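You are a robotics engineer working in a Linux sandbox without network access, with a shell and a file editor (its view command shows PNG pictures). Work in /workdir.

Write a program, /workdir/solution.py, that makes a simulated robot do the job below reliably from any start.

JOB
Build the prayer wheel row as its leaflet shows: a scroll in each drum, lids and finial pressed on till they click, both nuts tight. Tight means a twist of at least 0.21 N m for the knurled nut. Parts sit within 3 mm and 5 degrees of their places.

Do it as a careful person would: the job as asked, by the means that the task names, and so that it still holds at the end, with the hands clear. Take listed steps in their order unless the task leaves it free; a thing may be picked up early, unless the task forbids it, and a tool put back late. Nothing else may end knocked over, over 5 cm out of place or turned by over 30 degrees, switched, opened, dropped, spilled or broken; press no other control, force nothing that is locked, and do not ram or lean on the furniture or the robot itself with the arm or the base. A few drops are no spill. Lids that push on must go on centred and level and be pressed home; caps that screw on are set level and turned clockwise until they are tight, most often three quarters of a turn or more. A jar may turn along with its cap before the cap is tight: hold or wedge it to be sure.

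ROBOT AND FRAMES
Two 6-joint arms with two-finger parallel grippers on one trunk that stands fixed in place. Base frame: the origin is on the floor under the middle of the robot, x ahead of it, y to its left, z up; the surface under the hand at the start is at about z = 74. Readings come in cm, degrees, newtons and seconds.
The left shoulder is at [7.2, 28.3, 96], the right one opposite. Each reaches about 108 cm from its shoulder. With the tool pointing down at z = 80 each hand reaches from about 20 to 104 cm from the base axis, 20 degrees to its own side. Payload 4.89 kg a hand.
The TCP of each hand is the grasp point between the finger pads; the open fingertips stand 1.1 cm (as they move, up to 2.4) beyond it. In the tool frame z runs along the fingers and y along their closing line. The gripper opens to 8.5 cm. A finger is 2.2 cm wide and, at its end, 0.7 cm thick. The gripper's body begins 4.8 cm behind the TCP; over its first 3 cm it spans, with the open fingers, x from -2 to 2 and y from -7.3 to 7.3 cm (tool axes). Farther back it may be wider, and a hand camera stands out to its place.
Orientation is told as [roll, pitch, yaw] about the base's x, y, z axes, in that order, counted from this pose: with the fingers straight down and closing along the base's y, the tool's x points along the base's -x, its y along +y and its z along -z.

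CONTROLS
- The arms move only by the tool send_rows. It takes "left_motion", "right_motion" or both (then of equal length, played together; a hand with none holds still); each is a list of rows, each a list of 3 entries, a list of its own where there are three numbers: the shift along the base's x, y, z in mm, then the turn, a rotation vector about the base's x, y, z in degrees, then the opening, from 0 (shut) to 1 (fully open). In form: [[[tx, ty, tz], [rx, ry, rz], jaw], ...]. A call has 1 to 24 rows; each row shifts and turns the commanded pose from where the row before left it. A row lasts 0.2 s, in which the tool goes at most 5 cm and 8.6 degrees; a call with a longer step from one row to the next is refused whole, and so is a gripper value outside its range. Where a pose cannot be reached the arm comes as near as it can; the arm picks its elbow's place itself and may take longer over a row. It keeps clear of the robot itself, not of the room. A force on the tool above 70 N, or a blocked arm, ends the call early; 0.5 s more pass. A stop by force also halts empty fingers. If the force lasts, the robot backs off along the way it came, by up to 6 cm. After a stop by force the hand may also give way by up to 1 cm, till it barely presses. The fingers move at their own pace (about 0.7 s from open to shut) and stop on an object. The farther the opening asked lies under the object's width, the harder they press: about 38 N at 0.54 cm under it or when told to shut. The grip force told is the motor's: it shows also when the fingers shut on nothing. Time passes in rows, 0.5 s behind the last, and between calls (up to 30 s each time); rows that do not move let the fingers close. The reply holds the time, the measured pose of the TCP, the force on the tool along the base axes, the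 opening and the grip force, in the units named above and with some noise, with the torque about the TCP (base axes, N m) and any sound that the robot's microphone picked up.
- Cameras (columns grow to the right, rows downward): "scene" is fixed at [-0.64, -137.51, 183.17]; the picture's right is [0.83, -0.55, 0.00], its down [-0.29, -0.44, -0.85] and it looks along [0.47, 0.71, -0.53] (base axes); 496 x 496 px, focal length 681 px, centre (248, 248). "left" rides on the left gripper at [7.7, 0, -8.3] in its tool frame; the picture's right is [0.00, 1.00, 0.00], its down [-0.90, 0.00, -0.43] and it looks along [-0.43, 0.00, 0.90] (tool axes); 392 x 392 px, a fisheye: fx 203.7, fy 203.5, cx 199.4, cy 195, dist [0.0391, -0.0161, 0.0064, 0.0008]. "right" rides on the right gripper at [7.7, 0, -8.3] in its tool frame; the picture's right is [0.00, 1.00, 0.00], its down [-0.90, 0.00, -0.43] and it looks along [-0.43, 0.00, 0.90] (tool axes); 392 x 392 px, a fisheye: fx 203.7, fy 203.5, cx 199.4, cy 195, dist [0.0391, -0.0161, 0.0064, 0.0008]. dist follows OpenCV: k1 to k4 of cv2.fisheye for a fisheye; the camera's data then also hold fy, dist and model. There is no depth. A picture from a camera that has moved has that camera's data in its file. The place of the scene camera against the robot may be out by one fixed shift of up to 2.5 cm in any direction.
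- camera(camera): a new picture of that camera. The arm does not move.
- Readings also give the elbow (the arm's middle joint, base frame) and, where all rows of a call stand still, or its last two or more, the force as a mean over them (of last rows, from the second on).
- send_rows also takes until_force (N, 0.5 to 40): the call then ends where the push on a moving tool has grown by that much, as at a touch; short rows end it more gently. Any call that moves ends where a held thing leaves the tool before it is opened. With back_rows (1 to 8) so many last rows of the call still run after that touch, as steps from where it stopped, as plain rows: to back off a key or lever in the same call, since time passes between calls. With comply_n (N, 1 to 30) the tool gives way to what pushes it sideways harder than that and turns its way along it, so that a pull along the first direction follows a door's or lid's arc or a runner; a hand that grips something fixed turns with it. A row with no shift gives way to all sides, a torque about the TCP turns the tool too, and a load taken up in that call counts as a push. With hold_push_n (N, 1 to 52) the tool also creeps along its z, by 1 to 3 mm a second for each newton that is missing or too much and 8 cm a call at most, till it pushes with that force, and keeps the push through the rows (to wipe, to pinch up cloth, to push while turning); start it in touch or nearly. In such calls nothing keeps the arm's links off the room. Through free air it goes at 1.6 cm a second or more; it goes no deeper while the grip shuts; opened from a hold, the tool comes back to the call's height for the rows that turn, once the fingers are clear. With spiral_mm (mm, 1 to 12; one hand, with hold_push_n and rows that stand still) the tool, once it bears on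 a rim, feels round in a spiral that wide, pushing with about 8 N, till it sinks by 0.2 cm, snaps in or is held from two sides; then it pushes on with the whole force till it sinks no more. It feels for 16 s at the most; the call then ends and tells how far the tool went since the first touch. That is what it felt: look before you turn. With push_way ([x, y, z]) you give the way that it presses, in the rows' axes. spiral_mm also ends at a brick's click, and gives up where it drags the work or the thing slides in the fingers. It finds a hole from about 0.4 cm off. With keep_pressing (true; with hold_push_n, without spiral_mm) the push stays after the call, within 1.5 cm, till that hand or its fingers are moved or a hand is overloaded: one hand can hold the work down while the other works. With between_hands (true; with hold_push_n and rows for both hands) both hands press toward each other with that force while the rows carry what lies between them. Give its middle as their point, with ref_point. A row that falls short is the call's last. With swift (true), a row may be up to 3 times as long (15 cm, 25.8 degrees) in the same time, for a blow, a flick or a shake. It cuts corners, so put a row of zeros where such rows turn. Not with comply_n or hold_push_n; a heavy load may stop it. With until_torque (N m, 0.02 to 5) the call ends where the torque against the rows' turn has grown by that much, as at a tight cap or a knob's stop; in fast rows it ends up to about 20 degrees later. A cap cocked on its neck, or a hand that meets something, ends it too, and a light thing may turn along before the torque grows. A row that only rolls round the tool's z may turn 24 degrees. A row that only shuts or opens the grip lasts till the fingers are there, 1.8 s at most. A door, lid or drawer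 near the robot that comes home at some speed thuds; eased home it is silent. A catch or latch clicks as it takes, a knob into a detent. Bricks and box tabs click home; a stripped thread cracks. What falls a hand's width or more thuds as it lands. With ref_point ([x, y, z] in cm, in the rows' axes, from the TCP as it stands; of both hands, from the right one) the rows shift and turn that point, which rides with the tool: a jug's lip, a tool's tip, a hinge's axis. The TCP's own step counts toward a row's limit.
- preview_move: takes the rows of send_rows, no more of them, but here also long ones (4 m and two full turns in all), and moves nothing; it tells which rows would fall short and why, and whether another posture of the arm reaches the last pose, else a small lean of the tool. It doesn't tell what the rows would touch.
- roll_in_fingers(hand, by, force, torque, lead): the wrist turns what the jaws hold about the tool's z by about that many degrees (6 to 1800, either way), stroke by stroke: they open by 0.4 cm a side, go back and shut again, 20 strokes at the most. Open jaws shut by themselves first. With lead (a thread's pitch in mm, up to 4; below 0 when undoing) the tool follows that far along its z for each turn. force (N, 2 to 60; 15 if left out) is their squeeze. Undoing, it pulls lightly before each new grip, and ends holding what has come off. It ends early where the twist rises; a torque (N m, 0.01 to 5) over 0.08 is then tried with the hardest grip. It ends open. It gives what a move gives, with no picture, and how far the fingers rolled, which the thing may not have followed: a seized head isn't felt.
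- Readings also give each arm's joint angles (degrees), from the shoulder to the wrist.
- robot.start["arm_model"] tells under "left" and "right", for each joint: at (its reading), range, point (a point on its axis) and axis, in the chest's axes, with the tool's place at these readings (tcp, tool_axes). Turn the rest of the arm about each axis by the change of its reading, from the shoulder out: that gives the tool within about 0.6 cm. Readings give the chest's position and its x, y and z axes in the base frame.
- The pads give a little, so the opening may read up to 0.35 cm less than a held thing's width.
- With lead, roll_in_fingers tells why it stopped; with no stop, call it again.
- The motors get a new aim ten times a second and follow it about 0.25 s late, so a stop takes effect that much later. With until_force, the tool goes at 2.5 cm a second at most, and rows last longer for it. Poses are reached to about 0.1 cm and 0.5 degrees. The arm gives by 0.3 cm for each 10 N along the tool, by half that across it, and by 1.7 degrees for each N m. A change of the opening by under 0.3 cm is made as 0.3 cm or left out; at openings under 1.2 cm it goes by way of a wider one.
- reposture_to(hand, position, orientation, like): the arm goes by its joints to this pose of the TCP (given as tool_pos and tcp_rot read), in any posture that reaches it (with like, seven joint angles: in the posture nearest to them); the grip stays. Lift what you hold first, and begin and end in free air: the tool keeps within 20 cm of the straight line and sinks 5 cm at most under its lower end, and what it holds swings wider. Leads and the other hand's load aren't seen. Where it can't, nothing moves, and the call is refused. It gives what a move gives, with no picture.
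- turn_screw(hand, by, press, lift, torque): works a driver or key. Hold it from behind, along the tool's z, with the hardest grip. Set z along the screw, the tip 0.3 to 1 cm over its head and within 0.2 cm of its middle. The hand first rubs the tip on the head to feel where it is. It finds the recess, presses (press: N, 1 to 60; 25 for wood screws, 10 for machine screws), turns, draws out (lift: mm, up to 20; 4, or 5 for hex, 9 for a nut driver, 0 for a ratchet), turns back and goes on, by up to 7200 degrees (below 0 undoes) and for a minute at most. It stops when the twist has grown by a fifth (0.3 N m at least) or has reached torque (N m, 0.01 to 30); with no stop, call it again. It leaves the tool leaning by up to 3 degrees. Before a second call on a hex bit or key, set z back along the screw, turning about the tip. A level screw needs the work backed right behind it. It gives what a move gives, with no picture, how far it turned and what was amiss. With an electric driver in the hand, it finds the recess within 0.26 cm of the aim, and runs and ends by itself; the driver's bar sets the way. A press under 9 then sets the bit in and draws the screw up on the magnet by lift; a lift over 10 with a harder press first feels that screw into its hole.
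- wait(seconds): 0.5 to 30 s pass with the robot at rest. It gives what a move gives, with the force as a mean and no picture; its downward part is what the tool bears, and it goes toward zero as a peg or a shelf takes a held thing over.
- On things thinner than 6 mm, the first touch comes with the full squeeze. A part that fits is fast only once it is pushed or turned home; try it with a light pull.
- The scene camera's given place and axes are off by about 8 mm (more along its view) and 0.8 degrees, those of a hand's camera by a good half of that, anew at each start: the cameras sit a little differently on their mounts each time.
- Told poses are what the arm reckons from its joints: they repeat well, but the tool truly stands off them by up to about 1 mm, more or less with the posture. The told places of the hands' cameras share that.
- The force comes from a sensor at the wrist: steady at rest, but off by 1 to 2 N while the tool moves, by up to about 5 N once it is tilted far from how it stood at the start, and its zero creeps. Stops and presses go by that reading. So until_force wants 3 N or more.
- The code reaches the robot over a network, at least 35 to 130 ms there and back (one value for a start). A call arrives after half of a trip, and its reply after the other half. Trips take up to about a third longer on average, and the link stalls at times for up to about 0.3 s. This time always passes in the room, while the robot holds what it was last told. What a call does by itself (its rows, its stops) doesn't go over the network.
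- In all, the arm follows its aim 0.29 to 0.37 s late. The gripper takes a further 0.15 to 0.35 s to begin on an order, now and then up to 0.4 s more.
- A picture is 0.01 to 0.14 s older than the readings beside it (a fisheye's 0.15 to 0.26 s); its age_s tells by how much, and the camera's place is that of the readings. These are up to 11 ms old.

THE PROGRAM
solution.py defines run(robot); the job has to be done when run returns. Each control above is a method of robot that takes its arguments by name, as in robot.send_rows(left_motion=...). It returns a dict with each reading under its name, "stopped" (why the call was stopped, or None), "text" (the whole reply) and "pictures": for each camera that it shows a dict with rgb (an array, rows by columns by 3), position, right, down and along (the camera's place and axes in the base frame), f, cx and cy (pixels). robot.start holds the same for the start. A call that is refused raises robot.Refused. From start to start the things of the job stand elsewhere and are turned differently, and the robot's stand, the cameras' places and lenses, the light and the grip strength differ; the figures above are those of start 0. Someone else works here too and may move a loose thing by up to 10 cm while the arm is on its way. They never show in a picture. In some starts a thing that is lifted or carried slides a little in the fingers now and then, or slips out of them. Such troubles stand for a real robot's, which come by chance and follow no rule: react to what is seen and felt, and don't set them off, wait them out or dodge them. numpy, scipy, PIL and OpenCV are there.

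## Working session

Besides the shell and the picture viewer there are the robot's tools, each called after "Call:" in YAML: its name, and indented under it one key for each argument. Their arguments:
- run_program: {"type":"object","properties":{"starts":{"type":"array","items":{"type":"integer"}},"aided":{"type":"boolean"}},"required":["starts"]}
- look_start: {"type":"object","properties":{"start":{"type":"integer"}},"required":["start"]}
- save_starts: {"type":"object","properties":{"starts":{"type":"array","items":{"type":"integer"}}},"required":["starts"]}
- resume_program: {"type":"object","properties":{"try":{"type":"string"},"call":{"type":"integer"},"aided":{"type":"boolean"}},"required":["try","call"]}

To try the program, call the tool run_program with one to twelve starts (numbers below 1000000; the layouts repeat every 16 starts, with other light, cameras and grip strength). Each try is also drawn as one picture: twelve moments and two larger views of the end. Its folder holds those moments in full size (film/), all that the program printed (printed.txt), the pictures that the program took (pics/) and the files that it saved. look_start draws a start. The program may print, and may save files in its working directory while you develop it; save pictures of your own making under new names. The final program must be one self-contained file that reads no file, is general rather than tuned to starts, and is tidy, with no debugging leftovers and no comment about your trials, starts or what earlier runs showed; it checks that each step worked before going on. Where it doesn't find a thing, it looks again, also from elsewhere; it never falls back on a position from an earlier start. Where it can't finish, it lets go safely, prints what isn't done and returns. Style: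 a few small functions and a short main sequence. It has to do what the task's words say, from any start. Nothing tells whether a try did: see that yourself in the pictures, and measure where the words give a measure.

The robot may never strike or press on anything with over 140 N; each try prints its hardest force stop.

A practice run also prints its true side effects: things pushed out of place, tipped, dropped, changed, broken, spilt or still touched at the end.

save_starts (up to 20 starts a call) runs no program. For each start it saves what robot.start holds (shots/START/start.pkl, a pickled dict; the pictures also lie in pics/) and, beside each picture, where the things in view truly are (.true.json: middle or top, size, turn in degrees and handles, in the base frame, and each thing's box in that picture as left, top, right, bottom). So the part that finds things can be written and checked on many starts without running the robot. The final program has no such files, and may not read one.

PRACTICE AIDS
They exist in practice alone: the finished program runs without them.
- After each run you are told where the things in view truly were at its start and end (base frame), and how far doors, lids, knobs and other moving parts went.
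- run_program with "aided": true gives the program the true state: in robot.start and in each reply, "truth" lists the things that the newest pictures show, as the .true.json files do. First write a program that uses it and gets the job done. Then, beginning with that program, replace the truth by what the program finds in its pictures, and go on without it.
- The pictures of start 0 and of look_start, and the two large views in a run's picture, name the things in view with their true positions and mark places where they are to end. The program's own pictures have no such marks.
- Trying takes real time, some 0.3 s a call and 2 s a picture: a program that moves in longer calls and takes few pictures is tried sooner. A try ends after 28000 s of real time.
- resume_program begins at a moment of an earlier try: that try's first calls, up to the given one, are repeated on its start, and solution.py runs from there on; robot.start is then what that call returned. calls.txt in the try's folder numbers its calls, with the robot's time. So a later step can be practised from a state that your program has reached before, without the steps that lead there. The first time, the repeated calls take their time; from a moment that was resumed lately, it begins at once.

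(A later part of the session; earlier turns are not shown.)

```bash
cd /workdir; ls; ls src dev runs; wc -l src/*; cat src/10_head.py src/15_parts.py src/17_steps.py
```

```text
dev
pics
runs
shots
solution.py
src
start0
dev:
bases.pkl
c1.py
c2.py
cal3.pkl
cand_0.pkl
cand_8.pkl
data.py
e1.py
e2.py
e3.py
e4.py
e5.py
e6.py
e7.py
e8.py
g1.py
g2.py
g3.py
g4.py
g5.py
g6.py
g7.py
logwrap.py
mont.py
p0.py
p1.py
p10.py
p11.py
p12.py
p13.py
p14.py
p2.py
p3.py
p4.py
p5.py
p6.py
p7.py
p7b.py
p8.py
p9.py
q0.py
truth.pkl
u.py
vis.py
worlds.pkl
xlib.py

runs:
002_start1
003_start3
004_start3
005_start3
006_start3
007_start3
008_start3
009_start3
010_start3
011_start0
011_start1
012_start0
012_start1
013_start10
013_start11
013_start12
013_start13
013_start2
013_start3
013_start4
013_start5
013_start6
013_start7
013_start8
013_start9
014_start14
014_start15

src:
10_head.py
15_parts.py
17_steps.py
20_view.py
30_find.py
50_arm.py
60_plan.py
70_bench.py
   88 src/10_head.py
  170 src/15_parts.py
   25 src/17_steps.py
  139 src/20_view.py
  164 src/30_find.py
  135 src/50_arm.py
  140 src/60_plan.py
   37 src/70_bench.py
  898 total
"""Builds the prayer wheel row in the order of its leaflet.

Lengths are in cm and angles in degrees.  A pose is a 4 x 4 matrix in the base frame; a part's own
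frame has its origin under its middle, z along its bore and x along its length.
"""
import itertools
from dataclasses import dataclass, field
from functools import cached_property

import cv2
import numpy as np
from scipy.ndimage import binary_erosion
from scipy.optimize import least_squares
from scipy.spatial import cKDTree
from scipy.spatial.distance import cdist
from scipy.spatial.transform import Rotation

TABLE = 74.0
X, Y, Z = np.eye(3)
DOWN = np.diag([-1.0, 1.0, -1.0])
STILL = ((0, 0, 0), (0, 0, 0))


class Trouble(Exception):
    """A step did not work."""


# ---------------------------------------------------------------- geometry

def norm(v):
    return np.linalg.norm(v, axis=-1)


def unit(v):
    return v / (norm(v)[..., None] + 1e-12)


def spin(axis, degrees):
    return Rotation.from_rotvec(axis * degrees, degrees=True).as_matrix()


def pose_at(point, turn=np.eye(3)):
    pose = np.eye(4)
    pose[:3, :3], pose[:3, 3] = turn, point
    return pose


def shifted(pose, shift):
    return pose_at(pose[:3, 3] + shift, pose[:3, :3])


def apply(pose, points):
    return np.asarray(points) @ pose[:3, :3].T + pose[:3, 3]


def difference(start, end):
    """The shift and the rotation vector from one pose to another."""
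    turn = Rotation.from_matrix(end[:3, :3] @ start[:3, :3].T)
    return end[:3, 3] - start[:3, 3], turn.as_rotvec(degrees=True)


def heading(v):
    return np.degrees(np.arctan2(v[1], v[0]))


def tool_turn(yaw, pitch=0, roll=0):
    """The fingers straight down, pitched about their closing line, rolled across it, and yawed."""
    return spin(Z, yaw) @ spin(X, roll) @ spin(Y, pitch) @ DOWN


def fingertips(opening):
    """How far the fingertips stand beyond the TCP."""
    return 2.35 - 1.25 * (max(opening - 2, 0) / 6.5) ** 2


def hand_balls(opening):
    """Balls (x, y, z, radius) in the tool frame that stand for the gripper and its camera."""
    y, z = opening / 2, fingertips(opening)
    finger = [(x, y + 0.35, z - back, 0.45) for x in (-0.7, 0, 0.7) for back in (0.45, 1.1, 1.8, 2.5)]
    for side in (-1, 1):
        finger += [(0.5 * side, y + 0.9, z - 3.7, 0.9), (0.5 * side, y + 2.3, z - 5.1, 1.0),
                   (side, y + 0.9, z - 5.2, 1.0), (0.5 * side, y / 2 + 4, -5.5, 1.2),
                   (0.5 * side, 5.8, -7.0, 1.2), (0, 2.4 + side, -7.0, 2.1)]
    body = [(0, 0, -7, 2.1), (0, 0, -11.5, 4.2), (0, 0, -15, 4.2), (0, 0, -19, 4.2),
            (-5, 0, -12.5, 2.8), (8.4, 0, -9.7, 2.8)]
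    return np.vstack([finger, np.multiply(finger, (1, -1, 1, 1)), body])




# ---------------------------------------------------------------- the kit

def line_edges(ends, spacing=0.3):
    """Rows of (point, tangent) along straight lines."""
    rows = [np.zeros((0, 6))]
    for a, b in ends:
        count = int(np.clip(norm(b - a) / spacing, 1, 40))
        shares = (np.arange(count)[:, None] + 0.5) / count
        rows.append(np.hstack([a + shares * (b - a), np.tile(unit(b - a), (count, 1))]))
    return np.vstack(rows)


def circle(radius, height, at=0):
    """Rows of (point, tangent) round a level circle."""
    angles = np.linspace(0, 2 * np.pi, int(10 + 16 * radius), endpoint=False)
    out = np.column_stack([np.cos(angles), np.sin(angles), 0 * angles])
    return np.hstack([radius * out + (at, 0, height), np.cross(Z, out)])


def bounding_box(rims):
    points = np.vstack(rims)[:, :3]
    return np.array([points.min(0), points.max(0)])


class Turned:
    """A solid of revolution, given by (radius, height) pairs, standing at some x."""

    def __init__(self, *profile, at=0):
        self.radii, self.heights = np.array(profile, float).T
        self.foot = X * at
        self.rims = [circle(radius, height, at) for radius, height in profile]
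        self.box = bounding_box(self.rims)

    def contains(self, points, margin):
        radius = np.interp(points[..., 2], self.heights, self.radii, -9, -9)
        return norm((points - self.foot)[..., :2]) < radius + margin

    def edges(self, eye):
        eye, ends = eye - self.foot, []
        for (r0, h0), (r1, h1) in itertools.pairwise(zip(self.radii, self.heights)):
            cosine = (r0 + (r1 - r0) / (h1 - h0) * (eye[2] - h0)) / (norm(eye[:2]) + 1e-6)
            if abs(cosine) < 1:
                for angle in np.arctan2(eye[1], eye[0]) + np.arccos(cosine) * np.array([1, -1]):
                    out = np.array([np.cos(angle), np.sin(angle), 0])
                    ends.append((self.foot + r0 * out + h0 * Z, self.foot + r1 * out + h1 * Z))
        return np.vstack(self.rims + [line_edges(ends)])


class Block:
    """A solid with rectangular sections, given by (half length, half width, height)."""

    def __init__(self, *sections):
        self.lengths, self.widths, self.heights = np.array(sections, float).T
        corners = np.array(sections)[:, None] * [(1, 1, 1), (-1, 1, 1), (-1, -1, 1), (1, -1, 1)]
        self.rims = [line_edges(zip(rim, np.roll(rim, 1, 0))) for rim in corners]
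        self.box = bounding_box(self.rims)
        self.ribs = line_edges(zip(corners[:-1].reshape(-1, 3), corners[1:].reshape(-1, 3)))

    def contains(self, points, margin):
        x, y, z = np.moveaxis(points, -1, 0)
        length, width = (np.interp(z, self.heights, half, -9, -9) for half in (self.lengths, self.widths))
        return (np.abs(x) < length + margin) & (np.abs(y) < width + margin)

    def edges(self, eye):
        return np.vstack(self.rims + [self.ribs])


@dataclass(eq=False)
class Kind:
    """A kind of part: its looks, and how it rests on the table."""
    name: str
    count: int
    colour: str
    solids: list
    holes: list
    likeness: float = 0.52
    rest: np.ndarray = field(default_factory=lambda: np.eye(4))

    @cached_property
    def hull(self):
        return np.vstack([rim[:, :3] for solid in self.solids for rim in solid.rims])

    @cached_property
    def skin(self):
        """Points all over the surface."""
        points = [self.hull]
        for solid in self.solids:
            cells = np.stack(np.meshgrid(*(np.linspace(a, b, int((b - a) / 0.4) + 2) for a, b in solid.box.T)), -1)
            inside = solid.contains(cells, 0.01)
            points.append(cells[inside & ~binary_erosion(inside)])
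        return np.vstack(points)

    @cached_property
    def size(self):
        """Half length, half width and height."""
        return np.abs(self.hull).max(0)

    @property
    def round(self):
        return isinstance(self.solids[0], Turned)


@dataclass(eq=False)
class Thing:
    kind: Kind
    pose: np.ndarray

    @property
    def point(self):
        return self.pose[:3, 3]

    @cached_property
    def middle(self):
        return apply(self.pose, self.kind.solids[0].box.mean(0))

    def meets(self, others):
        return any(other.contains(self.middle, 0.7) or self.contains(other.middle, 0.7)
                   or norm(other.middle - self.middle) < 2.2 for other in others)

    def own(self, points):
        return (points - self.point) @ self.pose[:3, :3]

    def contains(self, points, margin=0):
        return np.any([solid.contains(self.own(points), margin) for solid in self.kind.solids], 0)

    def hides(self, points, eye):
        """Which of the points lie behind this thing or inside it."""
        starts, rays = self.own(points), unit(self.own(eye) - self.own(points))
        hidden = np.zeros(len(points), bool)
        for solid in self.kind.solids:
            bounds = (solid.box[:, None] - starts) / (rays + 1e-9)
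            enter, leave = np.maximum(bounds.min(0).max(1), 0.12), bounds.max(0).min(1)
            hit = enter < leave
            if hit.any():
                along = np.linspace(enter[hit], leave[hit], 20)[..., None]
                hidden[hit] |= solid.contains(starts[hit] + rays[hit] * along, -0.02).any(0)
        return hidden

    def edges(self, eye):
        """Points and tangents of the edges that show from the eye."""
        rows = np.vstack([solid.edges(self.own(eye)) for solid in self.kind.solids] + self.kind.holes)
        points, tangents = apply(self.pose, rows[:, :3]), rows[:, 3:] @ self.pose[:3, :3].T
        shown = ~self.hides(points, eye)
        return points[shown], tangents[shown]


INNER, OUTER = (0, 7.0, -7.0), (12.8, -12.8)

BASE = Kind("base", 1, "dark", [Block((14.9, 4.17, 1.15), (14.9, 4.17, 2.39))]
            + [Turned((0.29, 2.4), (0.29, 12.0), at=x) for x in INNER]
            + [Turned((0.29, 2.4), (0.29, 13.6), at=x) for x in OUTER], [], 0.3)
CLEAT = Kind("cleat", 4, "wood", [Block((2.25, 1.9, 0), (2.25, 1.9, 1.15))], [])
LEAFLET = Kind("leaflet", 1, "white", [Block((21.3, 11, 0), (21.3, 0.2, 28))], [], 0.3)
COLLAR = Kind("collar", 3, "gold", [Turned((1.35, 0), (1.35, 0.68), (1.1, 1.18))], [circle(0.33, 1.18)])
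DRUM = Kind("drum", 3, "red", [Turned((2.32, 0), (2.48, 0.12), (2.48, 5.18))], [])
SCROLL = Kind("scroll", 3, "gold", [Turned((1.78, 0), (1.78, 3.78))], [circle(0.4, 3.78)])
LID = Kind("lid", 3, "gold", [Turned((2.2, 0), (2.59, 0.6), (2.59, 0.83), (0.88, 1.53), (0.88, 2.6), (0.78, 2.75))],
           [circle(0.33, 2.75)])
POST = Kind("post", 2, "red", [Turned((1.3, 0), (1.3, 1), (1.07, 1.2), (1.07, 7.8), (1.3, 8), (1.3, 9))],
            [circle(0.33, 9)])
BEAM = Kind("beam", 1, "red", [Block((14.8, 1.4, 0), (14.8, 1.4, 1.4))], [circle(0.32, 1.4, x) for x in INNER + OUTER])
NUT = Kind("nut", 2, "gold", [Turned((1.4, 0), (1.4, 1.05), (0.72, 1.45), (0.42, 2.25), (0.1, 2.5))], [])
ROOF = Kind("roof", 1, "red", [Block((10.28, 3.3, 0), (10.28, 3.3, 0.76), (7, 0.8, 2.33), (7, 0.8, 3.3)),
                               Turned((0.3, 3.3), (0.3, 4.4))], [], 0.4)
FINIAL = Kind("finial", 1, "gold", [Turned((0.77, 0), (0.87, 0.15), (0.87, 1.15), (0.45, 1.45), (0.72, 1.92),
                                           (0.35, 2.3), (0.47, 2.6), (0.02, 3.5))], [],
              rest=pose_at(Z * 1.05, spin(Y, 100)))
KIT = (BEAM, ROOF, DRUM, POST, LID, SCROLL, COLLAR, NUT, FINIAL)


@dataclass
class Step:
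    """A step of the leaflet.  Heights are those of the part's foot over the table."""
    kind: Kind
    places: tuple   # along the base
    tip: float      # where it meets the rod, pegs or pin
    stop: float     # how far down the hand takes it
    seat: float     # where it ends
    width: float    # between the pads
    bite: float     # how near to its foot the fingertips come
    jaw: float = 0  # the opening asked for to grip it
    lean: float = 32  # how far the hand may lean when it puts the part on


STEPS = (Step(COLLAR, INNER, 12.2, 6.2, 2.4, 2.7, 0.17),
         Step(DRUM, INNER, 12.2, 3.6, 3.6, 4.95, 3.2, jaw=0.5),
         Step(SCROLL, INNER, 12.2, 6.6, 4.2, 3.55, 2.6, jaw=0.37),
         Step(LID, INNER, 12.2, 8.5, 8.2, 1.8, 1.7),
         Step(POST, OUTER, 13.8, 2.4, 2.4, 2.5, 6.15),
         Step(BEAM, (0,), 13.8, 11.4, 11.4, 2.8, 0.27),
         Step(NUT, OUTER, 13.8, 13.4, 12.8, 2.7, 0.2, lean=0),
         Step(ROOF, (0,), 13.6, 12.8, 12.8, 1.6, 2.55),
         Step(FINIAL, (0,), 17.2, 16.7, 16.1, 1.7, -0.35, lean=80))
```

```bash
cd /workdir; cat src/20_view.py src/30_find.py
```

```text
# ---------------------------------------------------------------- pictures

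class View:
    """A hand camera's picture, with the mount's error (shift and rotation vector) taken out."""

    def __init__(self, picture, tool, opening, mount):
        self.picture, self.tool, self.opening = picture, tool, opening
        self.rgb = picture["rgb"]
        self.focal = np.array([picture["f"], picture["fy"]])
        self.centre = np.array([picture["cx"], picture["cy"]])
        self.aim(mount)

    def aim(self, mount):
        axes = np.array([self.picture[key] for key in ("right", "down", "along")]).T
        self.eye = self.picture["position"] + axes @ mount[:3]
        self.axes = axes @ Rotation.from_rotvec(mount[3:6]).as_matrix()

    def lens(self, angle):
        return np.polyval([*self.picture["dist"][::-1], 1], np.minimum(angle, 1.4) ** 2)

    def pixel(self, points):
        q = (points - self.eye) @ self.axes
        radius = norm(q[..., :2]) + 1e-9
        angle = np.arctan2(radius, q[..., 2])
        return self.centre + self.focal * q[..., :2] * (angle * self.lens(angle) / radius)[..., None]

    def ground(self, pixels, height=TABLE):
        q = (pixels - self.centre) / self.focal
        angle = radius = norm(q)[..., None] + 1e-9
        for _ in range(5):
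            angle = radius / self.lens(angle)
        ray = np.concatenate([q / radius * np.sin(angle), np.cos(angle)], -1) @ self.axes.T
        return self.eye + ray * (height - self.eye[2]) / np.minimum(ray[..., 2:], -1e-3)

    @cached_property
    def clear(self):
        """A mask of the picture without its dark corners, its border and the gripper."""
        mask = cv2.circle(np.zeros(self.rgb.shape[:2], np.uint8), np.int32(self.centre), 224, 1, -1)
        mask[[0, -1]] = mask[:, [0, -1]] = mask[int(self.centre[1]) + 135:] = 0
        y, z = self.opening / 2, fingertips(self.opening)
        for corners in ([(1.1, y, z), (1.1, y + 0.75, z), (1.1, y, z - 3.8), (1.4, y + 1.6, z - 3.8)],
                        [(1.4, y, z - 3.8), (1.4, y + 2.8, z - 3.8), (2, 0.5, -6), (2, 7.3, -6), (1.4, 11, -4)]):
            for side in (-1, 1):
                points = np.vstack([np.multiply(corners, (x, side, 1)) for x in (-1, 1)])
                cv2.fillConvexPoly(mask, cv2.convexHull(np.int32(self.pixel(apply(self.tool, points)) + 0.5)), 0)
        return cv2.erode(mask, np.ones((5, 5)))

    def shows(self, pixels):
        u, v = np.moveaxis(np.clip(pixels + 0.5, 0, len(self.clear) - 1).astype(int), -1, 0)
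        return self.clear[v, u] > 0

    @cached_property
    def lab(self):
        return cv2.GaussianBlur(cv2.cvtColor(self.rgb.astype(np.float32) / 255, cv2.COLOR_RGB2Lab), (0, 0), 0.7)

    @cached_property
    def colours(self):
        """How far each pixel is of each colour, judged against the table's wood."""
        level = np.log(self.rgb.astype(np.float32) + 8)
        tints = level @ np.array([(1, -1, 0), (0, 1, -1), (1 / 3, 1 / 3, 1 / 3)], np.float32).T
        near = tints[10:228:3, 30:360:3].reshape(-1, 3)
        near = near[near[:, 0] + near[:, 1] > 0.3]
        counts, (reds, yellows) = np.histogramdd(near[:, :2], 60, [(-0.2, 1)] * 2)
        row, column = np.unravel_index(cv2.GaussianBlur(counts, (0, 0), 1).argmax(), counts.shape)
        wood = np.median(near[norm(near[:, :2] - (reds[row] + 0.01, yellows[column] + 0.01)) < 0.06], 0)
        red, yellow, light = np.moveaxis(tints - wood, -1, 0)
        _, patches, stats, _ = cv2.connectedComponentsWithStats(np.uint8(light > 0.3))
        glint = (patches > 0) & (stats[patches, cv2.CC_STAT_AREA] < 2000) & (red < -0.05)
        grades = dict(
            wood=(0.09 - np.hypot(red, yellow)) / 0.04,
            red=(red - 0.2 * yellow - 0.18) / 0.12,
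            gold=np.max([np.minimum(yellow - 0.2, yellow - 1.3 * red - 0.1) / 0.2,
                         np.minimum(-red - 0.1, yellow - 0.8 * red - 0.02) / 0.1, glint - 0.5], 0),
            dark=np.min([-light - 1.5 * yellow - 0.38, 0.1 - light, 0.35 - red], 0) / 0.12,
            white=np.min([-red - 0.1, -yellow - 0.15, light + 0.3], 0) / 0.1)
        return {name: cv2.morphologyEx(np.float32(np.clip(grade + 0.5, 0, 1)), cv2.MORPH_CLOSE, np.ones((3, 3)))
                for name, grade in grades.items()}


def sample(image, pixels, method=cv2.INTER_LINEAR):
    pixels = pixels.astype(np.float32)
    return cv2.remap(image, pixels[..., 0], pixels[..., 1], method)


def level_grid(low, high, cell, height=TABLE):
    x, y = np.meshgrid(np.arange(low[0], high[0], cell), np.arange(low[1], high[1], cell))
    return np.stack([x, y, np.full_like(x, height)], -1)


def grain(view, grid):
    """The table's wood grain, laid flat on the grid; zero where something else shows."""
    light = sample(view.rgb, view.pixel(grid), cv2.INTER_CUBIC).astype(np.float32).sum(2)
    level = np.log(light + 10)
    fine = cv2.GaussianBlur(level, (0, 0), 1.2) - cv2.GaussianBlur(level, (0, 0), 5)
    other = (np.abs(fine) > 0.08) | (light < 0.5 * np.median(light[light > 30])) | (light > 740)
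    return fine * (cv2.dilate(other.astype(np.uint8), np.ones((9, 9))) == 0)


def match_grain(first, second, reach, half=24):
    """Yields (row, column, shift) for patches of one grain picture that are found in the other."""
    places = range(half + reach, len(first) - half - reach, 32)
    for row, column in itertools.product(places, places):
        patch = first[row - half:row + half + 1, column - half:column + half + 1]
        wide = half + reach
        around = second[row - wide:row + wide + 1, column - wide:column + wide + 1]
        if (patch == 0).mean() > 0.05 or (around == 0).mean() > 0.2:
            continue
        likeness = cv2.matchTemplate(around, patch, cv2.TM_CCOEFF_NORMED)
        _, best, _, (u, v) = cv2.minMaxLoc(likeness)
        if best > 0.6 and 0 < min(u, v) and max(u, v) < 2 * reach:
            tops = [(a - c) / (2 * (a - 2 * b + c) - 1e-9)
                    for a, b, c in (likeness[v, u - 1:u + 2], likeness[v - 1:v + 2, u])]
            yield row, column, np.array([u - reach + tops[0], v - reach + tops[1], 0])


def find_mount(views, middle):
    """The camera mount's error, such that the wood grain agrees between the views."""
    mount, cell = np.zeros(6), 0.1
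    grid = level_grid(middle[:2] - 22, middle[:2] + 22, cell)
    for reach in (28, 8, 4):
        grains, pairs = [grain(view, grid) for view in views], []
        for i, j in itertools.combinations(range(len(views)), 2):
            found = [(grid[r, c], grid[r, c] + cell * shift)
                     for r, c, shift in match_grain(grains[i], grains[j], reach)]
            if found:
                here, there = np.swapaxes(found, 0, 1)
                pairs.append((views[i], views[i].pixel(here), views[j], views[j].pixel(there)))

        def misfit(trial):
            for view in views:
                view.aim(trial)
            gaps = [(a.ground(p) - b.ground(q))[:, :2].ravel() for a, p, b, q in pairs]
            return np.concatenate(gaps + [trial * (0.03, 0.03, 0.03, 2, 2, 2)])

        mount = least_squares(misfit, mount, loss="soft_l1", f_scale=0.004 * reach).x
        gaps = np.abs(misfit(mount))
    return mount, np.count_nonzero(gaps < 0.05) > max(200, 0.6 * len(gaps))




# ---------------------------------------------------------------- finding things

ON_TABLE = np.eye(6)[[0, 1, 5]]


def twisted(pose, twist):
    """The pose shifted by the first half of the twist and turned about its origin by the second."""
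    return pose_at(pose[:3, 3] + twist[:3], Rotation.from_rotvec(twist[3:]).as_matrix() @ pose[:3, :3])


def facing(views, point, most=8):
    """The views that show a point, nearest first."""
    shown = [view for view in views if view.shows(view.pixel(point))]
    return sorted(shown, key=lambda view: norm(view.eye - point))[:most]


class Edges:
    """A thing's edge points in one view: pixels, normals, and how the pixels follow each freedom."""

    def __init__(self, thing, view, others, freedoms):
        points, tangents = thing.edges(view.eye)
        shown = view.shows(view.pixel(points))
        for other in others:
            shown &= ~other.hides(points, view.eye)
        points, tangents = points[shown], tangents[shown]
        self.view, self.pixels = view, view.pixel(points)
        self.normals = unit(view.pixel(points + 0.02 * tangents) - self.pixels)[:, ::-1] * (1, -1)
        ways = [f[:3] + np.cross(f[3:], points - thing.point) for f in freedoms]
        self.follow = np.stack([view.pixel(points + 1e-3 * way) - self.pixels for way in ways], 1) / 1e-3

    def contrast(self, shifts):
        """The change of colour across each point, for several shifts of it."""
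        places, half = self.pixels[:, None] + shifts, self.normals[:, None] / 2
        change = sample(self.view.lab, places + half, cv2.INTER_CUBIC) - sample(self.view.lab, places - half, cv2.INTER_CUBIC)
        return np.sqrt(np.einsum("ijk,ijk->ij", change, change))


def edges_in(views, thing, others, freedoms):
    return [edges for edges in (Edges(thing, view, others, freedoms) for view in views) if len(edges.pixels)]


def search(thing, views, spans, others=(), freedoms=ON_TABLE):
    """The thing at the best of a grid of twists within the spans."""
    tries = np.array(list(itertools.product(*(np.linspace(-span, span, 11 if span else 1) for span in spans))))
    scores = -1e-3 * norm(tries)
    for edges in edges_in(views, thing, others, freedoms):
        contrast = edges.contrast(tries @ edges.follow)
        scores += np.sum(contrast / (contrast + 8), 0)
    return Thing(thing.kind, twisted(thing.pose, tries[scores.argmax()] @ freedoms))


def fit(thing, views, others=(), freedoms=ON_TABLE, reaches=(2, 1.5, 1.2)):
    """The thing, moved so that its edges lie on those in the views, and the share of them that do."""
    for reach in reaches:
        rows, offsets = [np.zeros((0, len(freedoms) + 2))], np.linspace(-reach, reach, 25)
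        for edges in edges_in(views, thing, others, freedoms):
            contrast = edges.contrast(edges.normals[:, None] * offsets[:, None])
            gap, peak = offsets[contrast.argmax(1)], contrast.max(1)
            slope = np.sum(edges.follow * edges.normals[:, None], 2)
            rows.append(np.column_stack([slope, gap, (abs(gap) < reach) * peak / (peak + 4)]))
        rows, change = np.vstack(rows), np.zeros(len(freedoms))
        slopes, gaps, weights = rows[:, :-2], rows[:, -2], rows[:, -1]
        for _ in range(6):
            trust = weights / (1 + ((slopes @ change - gaps) / (0.4 * reach)) ** 2)
            change = np.linalg.solve(slopes.T * trust @ slopes + 5 * np.eye(len(change)), slopes.T * trust @ gaps)
        thing = Thing(thing.kind, twisted(thing.pose, change @ freedoms))
    return thing, trust.sum() / (len(trust) + 5)


def likeness(thing, views, others):
    """How much more of the thing's colour lies within its outline than just outside, up to 1."""
    inner, outer = [[0]], [[0]]
    for view in views:
        mask = np.zeros(view.rgb.shape[:2], np.uint8)
        for rims in itertools.pairwise(thing.kind.solids[0].rims):
            pixels = view.pixel(apply(thing.pose, np.vstack(rims)[:, :3]))
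            cv2.fillConvexPoly(mask, cv2.convexHull(np.round(16 * pixels).astype(np.int32)), 1, shift=4)
        rows, columns = np.nonzero(cv2.dilate(mask, np.ones((5, 5))))
        shown = view.shows(np.column_stack([columns, rows]))
        if not any(other.hides(thing.middle[None], view.eye)[0] for other in others):
            colour, within = view.colours[thing.kind.colour][rows, columns], mask[rows, columns] > 0
            inner.append(colour[shown & within])
            outer.append(colour[shown & ~within])
    return np.concatenate(inner).mean() - np.concatenate(outer).mean()


def bore_shade(thing, views):
    """How much darker the top's middle is than the top around it."""
    points = apply(thing.pose, circle(1, 0)[:, :3] * np.array([[[0.05]], [[0.65]]]) + Z * thing.kind.size[2])
    levels = [np.log(np.median(sample(view.lab, view.pixel(points))[..., 0], 1) + 5) for view in views]
    return np.median([around - middle for middle, around in levels])


def settle(thing, views, others=()):
    """A roughly placed thing on the table, fitted to the views."""
    if thing.kind.round:
        lying = abs(thing.pose[2, 2]) < 0.9
        return fit(search(thing, views, (0.4, 0.4, 0.25 * lying), others), views, others)
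    freedoms = np.array([[*thing.pose[:3, 0], 0, 0, 0], [*thing.pose[:3, 1], 0, 0, 0], ON_TABLE[2]])
    across = 0.35 * thing.kind.size[1]
    for spans in ((0, across, 0.05), (2, 0, 0), (2, 0, 0), (0.4, 0.2 * across, 0.01)):
        thing = search(thing, views, spans, others, freedoms)
    return fit(thing, views, others)


class Survey:
    """What some views show over a stretch of the table."""

    CELL = 0.25

    def __init__(self, views, low, high):
        self.views, self.grid, self.maps = views, level_grid(low, high, self.CELL), {}

    def map(self, colour, height):
        """For each place at a height, the share of the views that show a colour there."""
        if height not in self.maps:
            points, total, sums = self.grid + Z * height, 1e-7, 0
            for view in self.views:
                pixels = view.pixel(points)
                weight = view.shows(pixels) * (20 / norm(points - view.eye)) ** 3
                sums += sample(np.dstack(list(view.colours.values())), pixels) * weight[..., None]
                total += weight
            self.maps[height] = dict(zip(view.colours, np.float32(np.moveaxis(sums, -1, 0) / total)))
        return self.maps[height][colour]

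    def guesses(self, kind, rest):
        """Things of a kind, in one way of resting, where the maps look like their sections; best first."""
        body = apply(rest, np.vstack(kind.solids[0].rims)[:, :3])
        reach = np.ceil(norm(body[:, :2]).max()) + 1
        patch = level_grid((-reach, -reach), (reach + 0.01, reach + 0.01), self.CELL, 0)
        heights = [h for h in (0.8, 2.2, 4.5, 8) if body[:, 2].min() < h < body[:, 2].max()][::2 - kind.round]
        yaws = np.arange(0, 180, 4) if not kind.round else [0] if abs(rest[2, 2]) > 0.99 else np.arange(0, 360, 20)
        poses, scores = [pose_at(0 * Z, spin(Z, yaw)) @ rest for yaw in yaws], []
        for pose in poses:
            score = 0
            for height in heights:
                inside, wider = (Thing(kind, pose).contains(patch + Z * height, margin) for margin in (0, 0.7))
                kernel = inside / inside.sum() - 0.7 * (wider & ~inside) / (wider & ~inside).sum()
                score += cv2.filter2D(self.map(kind.colour, height), -1, kernel, borderType=cv2.BORDER_CONSTANT)
            scores.append(score / len(heights))
        best, which = np.max(scores, 0), np.argmax(scores, 0)
        rows, columns = np.nonzero((best == cv2.dilate(best, np.ones((13, 13)))) & (best > 0.25))
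        order = np.argsort(-best[rows, columns])
        return [Thing(kind, shifted(poses[which[r, c]], self.grid[r, c])) for r, c in zip(rows[order], columns[order])]

    def find(self, kind, known, count, rest=None):
        """Up to so many things of a kind, apart from the known things."""
        guesses = [thing for thing in self.guesses(kind, kind.rest if rest is None else rest) if not thing.meets(known)]
        rated = []
        for thing in guesses[:count + 12]:
            views = facing(self.views, thing.middle)
            if likeness(thing, views, known) > 0.6 * kind.likeness:
                thing, share = settle(thing, views, known)
                bored = kind is not COLLAR or bore_shade(thing, views) > 0.12
                if bored and share > 0.15 and likeness(thing, views, known) > kind.likeness:
                    rated.append((share + likeness(thing, views, known), thing))
        found = []
        for score, thing in sorted(rated, key=lambda pair: -pair[0]):
            if not thing.meets(known + found):
                found.append(thing); thing.score = (likeness(thing, facing(self.views, thing.middle), known), score)
        self.extra = found[count:]
        return found[:count]
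```

```bash
cd /workdir; cat src/50_arm.py src/60_plan.py src/70_bench.py
```

```text
# ---------------------------------------------------------------- arms

class Arm:
    """One arm: its kinematics (elbow up, wrist unflipped), its moves and its camera."""

    UPPER, FORE, OFFSET, WRIST, TOOL = 42.5, 39.2, 13.3, 10.0, 24.2

    def __init__(self, robot, name):
        self.robot, self.name, self.reply = robot, name, robot.start
        self.side = 1 if name == "left" else -1
        self.shoulder = np.add(robot.start["chest position"], robot.start["arm_model"][name]["point"][0])
        self.home = pose_at(self.shoulder + (28, 22 * self.side, 16), DOWN)
        self.mount, self.jaw, self.heard = np.zeros(6), 1.0, ""

    def reading(self, key):
        return self.reply[f"{self.name}_{key}"]

    @property
    def pose(self):
        turn = Rotation.from_euler("xyz", self.reading("tcp_rot"), degrees=True).as_matrix()
        return pose_at(self.reading("tool_pos"), turn @ DOWN)

    def wrist(self, point, axis):
        """The wrist's centre, the axis of the last joint but one, and the elbow's axis."""
        centre = point - self.TOOL * axis
        out = (centre - self.shoulder)[:2]
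        angle = np.arctan2(out[1], out[0]) + self.side * np.arcsin(min(1, self.OFFSET / norm(out)))
        across = np.array([-np.sin(angle), np.cos(angle), 0])
        return centre, unit(np.cross(axis, across)), across

    def roll(self, pose):
        """The last joint's angle."""
        _, ahead, _ = self.wrist(pose[:3, 3], pose[:3, 2])
        return np.degrees(np.arctan2(pose[:3, 1] @ ahead, -pose[:3, 0] @ ahead))

    def forearm_end(self, pose):
        centre, ahead, across = self.wrist(pose[:3, 3], pose[:3, 2])
        return centre - self.WRIST * ahead + self.side * self.OFFSET * across

    def spare(self, pose):
        """How much reach is left at a pose."""
        return self.UPPER + self.FORE - norm(self.forearm_end(pose) - self.shoulder)

    def reaches(self, pose, spare=0.6, roll=165):
        _, _, across = self.wrist(pose[:3, 3], pose[:3, 2])
        return spare < self.spare(pose) < 52 and abs(self.roll(pose)) < roll and abs(across @ pose[:3, 2]) < 0.88

    def raised(self, pose, height, spare=0.6):
        """The pose at another height, drawn in towards the shoulder as far as the reach asks."""
        pose = shifted(pose, Z * (height - pose[2, 3]))
        while self.spare(pose) < spare:
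            pose = shifted(pose, 0.2 * unit((self.shoulder - pose[:3, 3]) * (1, 1, 0)))
        return pose

    def balls(self, pose, opening):
        """Centres and radii of balls that stand for the hand, the wrist and the forearm."""
        centre, ahead, _ = self.wrist(pose[:3, 3], pose[:3, 2])
        knee, end, hand = centre - self.WRIST * ahead, self.forearm_end(pose), hand_balls(opening)
        line = unit(self.shoulder - end)
        span = min(norm(self.shoulder - end), self.UPPER + self.FORE)
        cosine = (self.FORE ** 2 + span ** 2 - self.UPPER ** 2) / (2 * self.FORE * span)
        elbow = end + self.FORE * (cosine * line + np.sqrt(max(0, 1 - cosine ** 2)) * unit(Z - line[2] * line))
        links = np.vstack([np.linspace(centre, knee, 3), np.linspace(knee, end, 3), np.linspace(end, elbow, 8)])
        return np.vstack([apply(pose, hand[:, :3]), links]), np.r_[hand[:, 3], [5.5] * 7, [4.5] * 7]

    def take(self, reply):
        self.reply = reply
        self.heard += str(reply.get("heard", ""))
        return reply["stopped"]

    def play(self, steps, **options):
        """Sends (shift, turn) steps; returns why the arm stopped early, or None."""
        rows = [[[10 * float(v) for v in shift], [float(v) for v in turn], self.jaw] for shift, turn in steps]
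        for first in range(0, len(rows), 24):
            reply = self.robot.send_rows(**{f"{self.name}_motion": rows[first:first + 24]}, **options)
            if self.take(reply):
                return reply["stopped"]
        return None

    def rest(self, rows, **options):
        return self.play([STILL] * rows, **options)

    def between(self, start, end, share):
        """A pose on the straight way between two, with the last joint turning within its range."""
        point, axis = ((1 - share) * start[:3, [3, 2]] + share * end[:3, [3, 2]]).T
        axis = unit(axis)
        _, ahead, _ = self.wrist(point, axis)
        x = spin(axis, (1 - share) * self.roll(start) + share * self.roll(end)) @ -ahead
        return self.raised(pose_at(point, np.column_stack([x, np.cross(axis, x), axis])), point[2], 0.1)

    def way(self, poses, pace):
        """A way through some poses, in steps that fit into rows."""
        way = [poses[0]]
        for start, end in itertools.pairwise(poses):
            for count in itertools.count(int(norm(end[:3, 3] - start[:3, 3]) / pace) + 1, 2):
                part = [self.between(start, end, share) for share in np.linspace(0, 1, count + 1)]
                steps = norm(np.array([difference(a, b) for a, b in itertools.pairwise(part)]))
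                if np.all(steps < (4.9, 8.3)):
                    break
            way += part[1:]
        return way

    def move(self, *poses, pace=3.5):
        """Goes through the poses in free air and comes to rest at the last."""
        way = self.way([self.pose, *poses], pace)
        stopped = self.play([difference(a, b) for a, b in itertools.pairwise(way)] + [STILL] * 2)
        if stopped or norm(self.pose[:3, 3] - poses[-1][:3, 3]) > 1.5:
            raise Trouble(f"the {self.name} arm was stopped on its way: {stopped}")

    def look(self):
        picture = self.robot.camera(camera=self.name)["pictures"][self.name]
        return View(picture, self.pose, self.reading("opening"), self.mount)

    def look_from(self, point, turn):
        self.move(self.raised(pose_at(point, turn), point[2]))
        return self.look()

    def park(self):
        if norm(self.pose[:3, 3] - self.home[:3, 3]) > 2:
            self.move(self.raised(self.pose, max(self.pose[2, 3], TABLE + 28)), self.home)

    def calibrate(self, middle):
        """Finds the camera's true place on the hand from views of the table around a point."""
        views = []
        for turns in (((110, 0, 0), (55, 0, 22), (0, 22, 0), (0, -22, 0), (-55, 0, 22), (-110, 0, 0)),
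                      ((-70, 20, 0), (-20, 0, -22), (20, 0, 22), (70, 20, 0))):
            views += [self.look_from(middle + Z * 21, tool_turn(*turn)) for turn in turns]
            for view in views:
                view.aim(np.zeros(6))
            self.mount, agrees = find_mount(views, middle)
            if agrees:
                return views
        raise Trouble(f"the {self.name} camera could not be calibrated")




# ---------------------------------------------------------------- planning

GAPE = 1.3  # how much wider than a part the fingers open
LOOK = 7.0  # how far over a part the hand stops to look


class Room:
    """The room that is left to one arm between the things and the other arm."""

    def __init__(self, arm, things, other_arm):
        self.arm = arm
        self.tree = cKDTree(np.vstack([apply(thing.pose, thing.kind.skin) for thing in things]))
        self.others = other_arm.balls(other_arm.home, 8.5)

    def clearance(self, pose, opening, load=None):
        """The smallest gap at a pose, as a multiple of the gap that is needed."""
        centres, radii = self.arm.balls(pose, opening)
        gaps = np.minimum(self.tree.query(centres, distance_upper_bound=12)[0],
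                          np.where(radii > 0.5, centres[:, 2] - TABLE, 99))
        gaps = np.minimum(gaps, (cdist(centres, self.others[0]) - self.others[1] - 3).min(1))
        least = np.min((gaps - radii) / (0.25 + 0.15 * radii))
        if load is not None:
            least = min(least, self.tree.query(apply(pose @ load.pose, load.kind.hull[::3]))[0].min() / 0.6)
        return least

    def best(self, poses, opening, rise):
        """The cost and the pose of the best of some poses to come down to from so far above."""
        best = np.inf, None
        for pose in poses:
            if self.arm.reaches(pose) and self.arm.reaches(shifted(pose, Z * rise)):
                least = 4
                for height in np.linspace(0, 1, 5) ** 1.5 * rise:
                    least = min(least, self.clearance(shifted(pose, Z * height), opening))
                    if least < 1:
                        break
                cost = 2 / least + abs(self.arm.roll(pose)) / 900 + 0.4 / self.arm.spare(pose)
                if least >= 1 and cost < best[0]:
                    best = cost, pose
        return best

    def route(self, goal, opening, load=None):
        """Poses that lead over the things to a goal."""
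        arm, start = self.arm, self.arm.pose
        hang = 2.5 if load is None else max(2.5, -apply(start @ load.pose, load.kind.hull)[:, 2].min() + start[2, 3])
        routes = []
        for extra, back in itertools.product((0, 5, 12), (0, 12, 25)):
            height = max(start[2, 3], goal[2, 3], TABLE + 17 + hang + extra)
            up, over = arm.raised(start, height), arm.raised(goal, height)
            via = [shifted(pose, -X * back) for pose in (up, over) if back and pose[0, 3] - back > 40]
            way = arm.way([up, *via, over], 3.5)
            least = min(self.clearance(pose, opening, load) if arm.reaches(pose, 0, 170) else 0 for pose in way)
            routes.append((least, [up, *via, over, goal]))
            if least > 3:
                break
        least, poses = max(routes, key=lambda route: route[0])
        if least < 0.7:
            raise Trouble("there is no free way for the arm")
        return poses


def grip_on(step, pitch, bite=None):
    """The tool's pose in a part's frame, closing along its y, with the pads' lower corner near its axis."""
    turn, side = tool_turn(0, pitch), np.clip(-pitch / 15, -1, 1) * 0.55
    height = (step.bite if bite is None else bite) + (1.1 - abs(side)) * abs(np.sin(np.radians(pitch)))
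    return pose_at(Z * height - turn @ (side, 0, fingertips(step.width)), turn)


def turned_round(kind, pose, grip):
    """The tool's poses for all the ways in which a part can be turned without it showing."""
    return [pose @ pose_at(0 * Z, spin(Z, yaw)) @ grip for yaw in range(0, 360, 10 if kind.round else 180)]


def grasps(step, thing, pitch):
    """The poses in which the tool can take a thing from the table with one pitch."""
    poses = [pose for pose in turned_round(step.kind, thing.pose, grip_on(step, pitch)) if abs(pose[2, 1]) < 0.05]
    if not step.kind.round:
        poses += [pose @ pose_at(0 * Z, spin(X, roll)) for pose in poses for roll in (-10, 10)]
    tips = np.array([(x, y * step.width / 2, fingertips(step.width)) for x in (-1.1, 1.1) for y in (-1, 1)])
    return [shifted(pose, Z * max(0, TABLE + 0.15 - apply(pose, tips)[:, 2].min())) for pose in poses if pose[2, 2] < -0.6]


@dataclass
class Plan:
    arm: Arm
    thing: Thing
    pick: np.ndarray
    put: np.ndarray
    place: float = None  # none if the thing is only set down elsewhere


class Planner:
    def __init__(self, bench, step):
        self.bench, self.step, self.picks, self.puts = bench, step, {}, {}
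        self.pitches = sorted(range(-80, 81, 8), key=abs)

    def pick(self, arm, thing, pitch):
        if (arm, thing, pitch) not in self.picks:
            poses = grasps(self.step, thing, pitch)
            level = [pose for pose in poses if abs(pose[2, 1]) < 0.05]
            room, opening = self.bench.room(arm, thing), self.step.width + GAPE
            best = room.best(level, opening, LOOK)
            if best[1] is None:
                cost, pose = room.best(poses[len(level):], opening, LOOK)
                best = cost + 1, pose
            self.picks[arm, thing, pitch] = best
        return self.picks[arm, thing, pitch]

    def put(self, arm, place, pitch):
        if (arm, place, pitch) not in self.puts:
            step = self.step
            poses = turned_round(step.kind, self.bench.at(place, step.stop + 0.2), grip_on(step, pitch))
            self.puts[arm, place, pitch] = self.bench.room(arm).best(poses, step.width + GAPE, step.tip - step.stop + 2)
        return self.puts[arm, place, pitch]

    def direct(self, things, places):
        """The best plan that takes one of the things straight to one of the places."""
        best = np.inf, None
        for pitch, arm, thing, place in itertools.product(self.pitches, self.bench.arms, things, places):
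            lean = abs(pitch) / 16
            if abs(pitch) <= self.step.lean and lean + 1.1 < best[0] and self.pick(arm, thing, pitch)[0] < best[0]:
                (here, pick), (there, put) = self.pick(arm, thing, pitch), self.put(arm, place, pitch)
                if lean + here + there < best[0]:
                    best = lean + here + there, Plan(arm, thing, pick, put, place)
        return best[1]

    def fetch(self, things, places):
        """A plan that sets one of the things down where it can be taken straight to one of the places."""
        kind = self.step.kind
        for pitch, thing, arm in itertools.product(self.pitches, things, self.bench.arms):
            pick = self.pick(arm, thing, pitch)[1]
            if pick is not None:
                room, grip = self.bench.room(arm, thing), grip_on(self.step, pitch)
                for moved in itertools.islice(self.bench.free_spots(kind, thing), 24):
                    poses = grasps(self.step, moved, pitch)
                    _, put = room.best([pose for pose in poses if abs(pose[2, 1]) < 0.05], self.step.width + GAPE, LOOK)
                    if put is not None and self.direct([moved], places):
                        return Plan(arm, thing, pick, put)
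        raise Trouble(f"no {kind.name} can be reached")


# ---------------------------------------------------------------- the table and what is on it

class Bench:
    """The two arms and what they know of the things on the table."""

    def __init__(self, robot):
        self.arms = [Arm(robot, "left"), Arm(robot, "right")]
        self.middle = np.mean([arm.pose[:3, 3] for arm in self.arms], 0) * (1, 1, 0) + Z * TABLE
        self.base, self.outline, self.fixed, self.built, self.loose = None, None, [], [], []

    @property
    def things(self):
        return [self.base] + self.fixed + self.built + self.loose

    def at(self, place, height):
        return self.base.pose @ pose_at((place, 0, height))

    def room(self, arm, apart=None):
        other, = (other for other in self.arms if other is not arm)
        return Room(arm, [thing for thing in self.things if thing is not apart], other)

    def on_table(self, point, margin):
        return cv2.pointPolygonTest(self.outline, (float(point[0]), float(point[1])), True) > margin

    def free_spots(self, kind, apart):
        """Yields things of a kind resting on free places, the handiest for both arms first."""
        tree = self.room(self.arms[0], apart).tree
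        spots = level_grid((40, -50), (self.base.point[0] - 8, 50), 3).reshape(-1, 3)
        gaps = tree.query(spots + Z)[0]
        yaws = (180, 150, 210) if kind is FINIAL else (0,) if kind.round else (90, 0)
        for i in np.argsort(norm(spots - (60, 0, TABLE)) / 6 - np.minimum(gaps, 10)):
            for yaw in yaws:
                thing = Thing(kind, pose_at(spots[i], spin(Z, yaw)) @ kind.rest)
                if self.on_table(spots[i], kind.size[0] + 4) and tree.query(apply(thing.pose, kind.hull))[0].min() > 2.5:
                    yield thing
```

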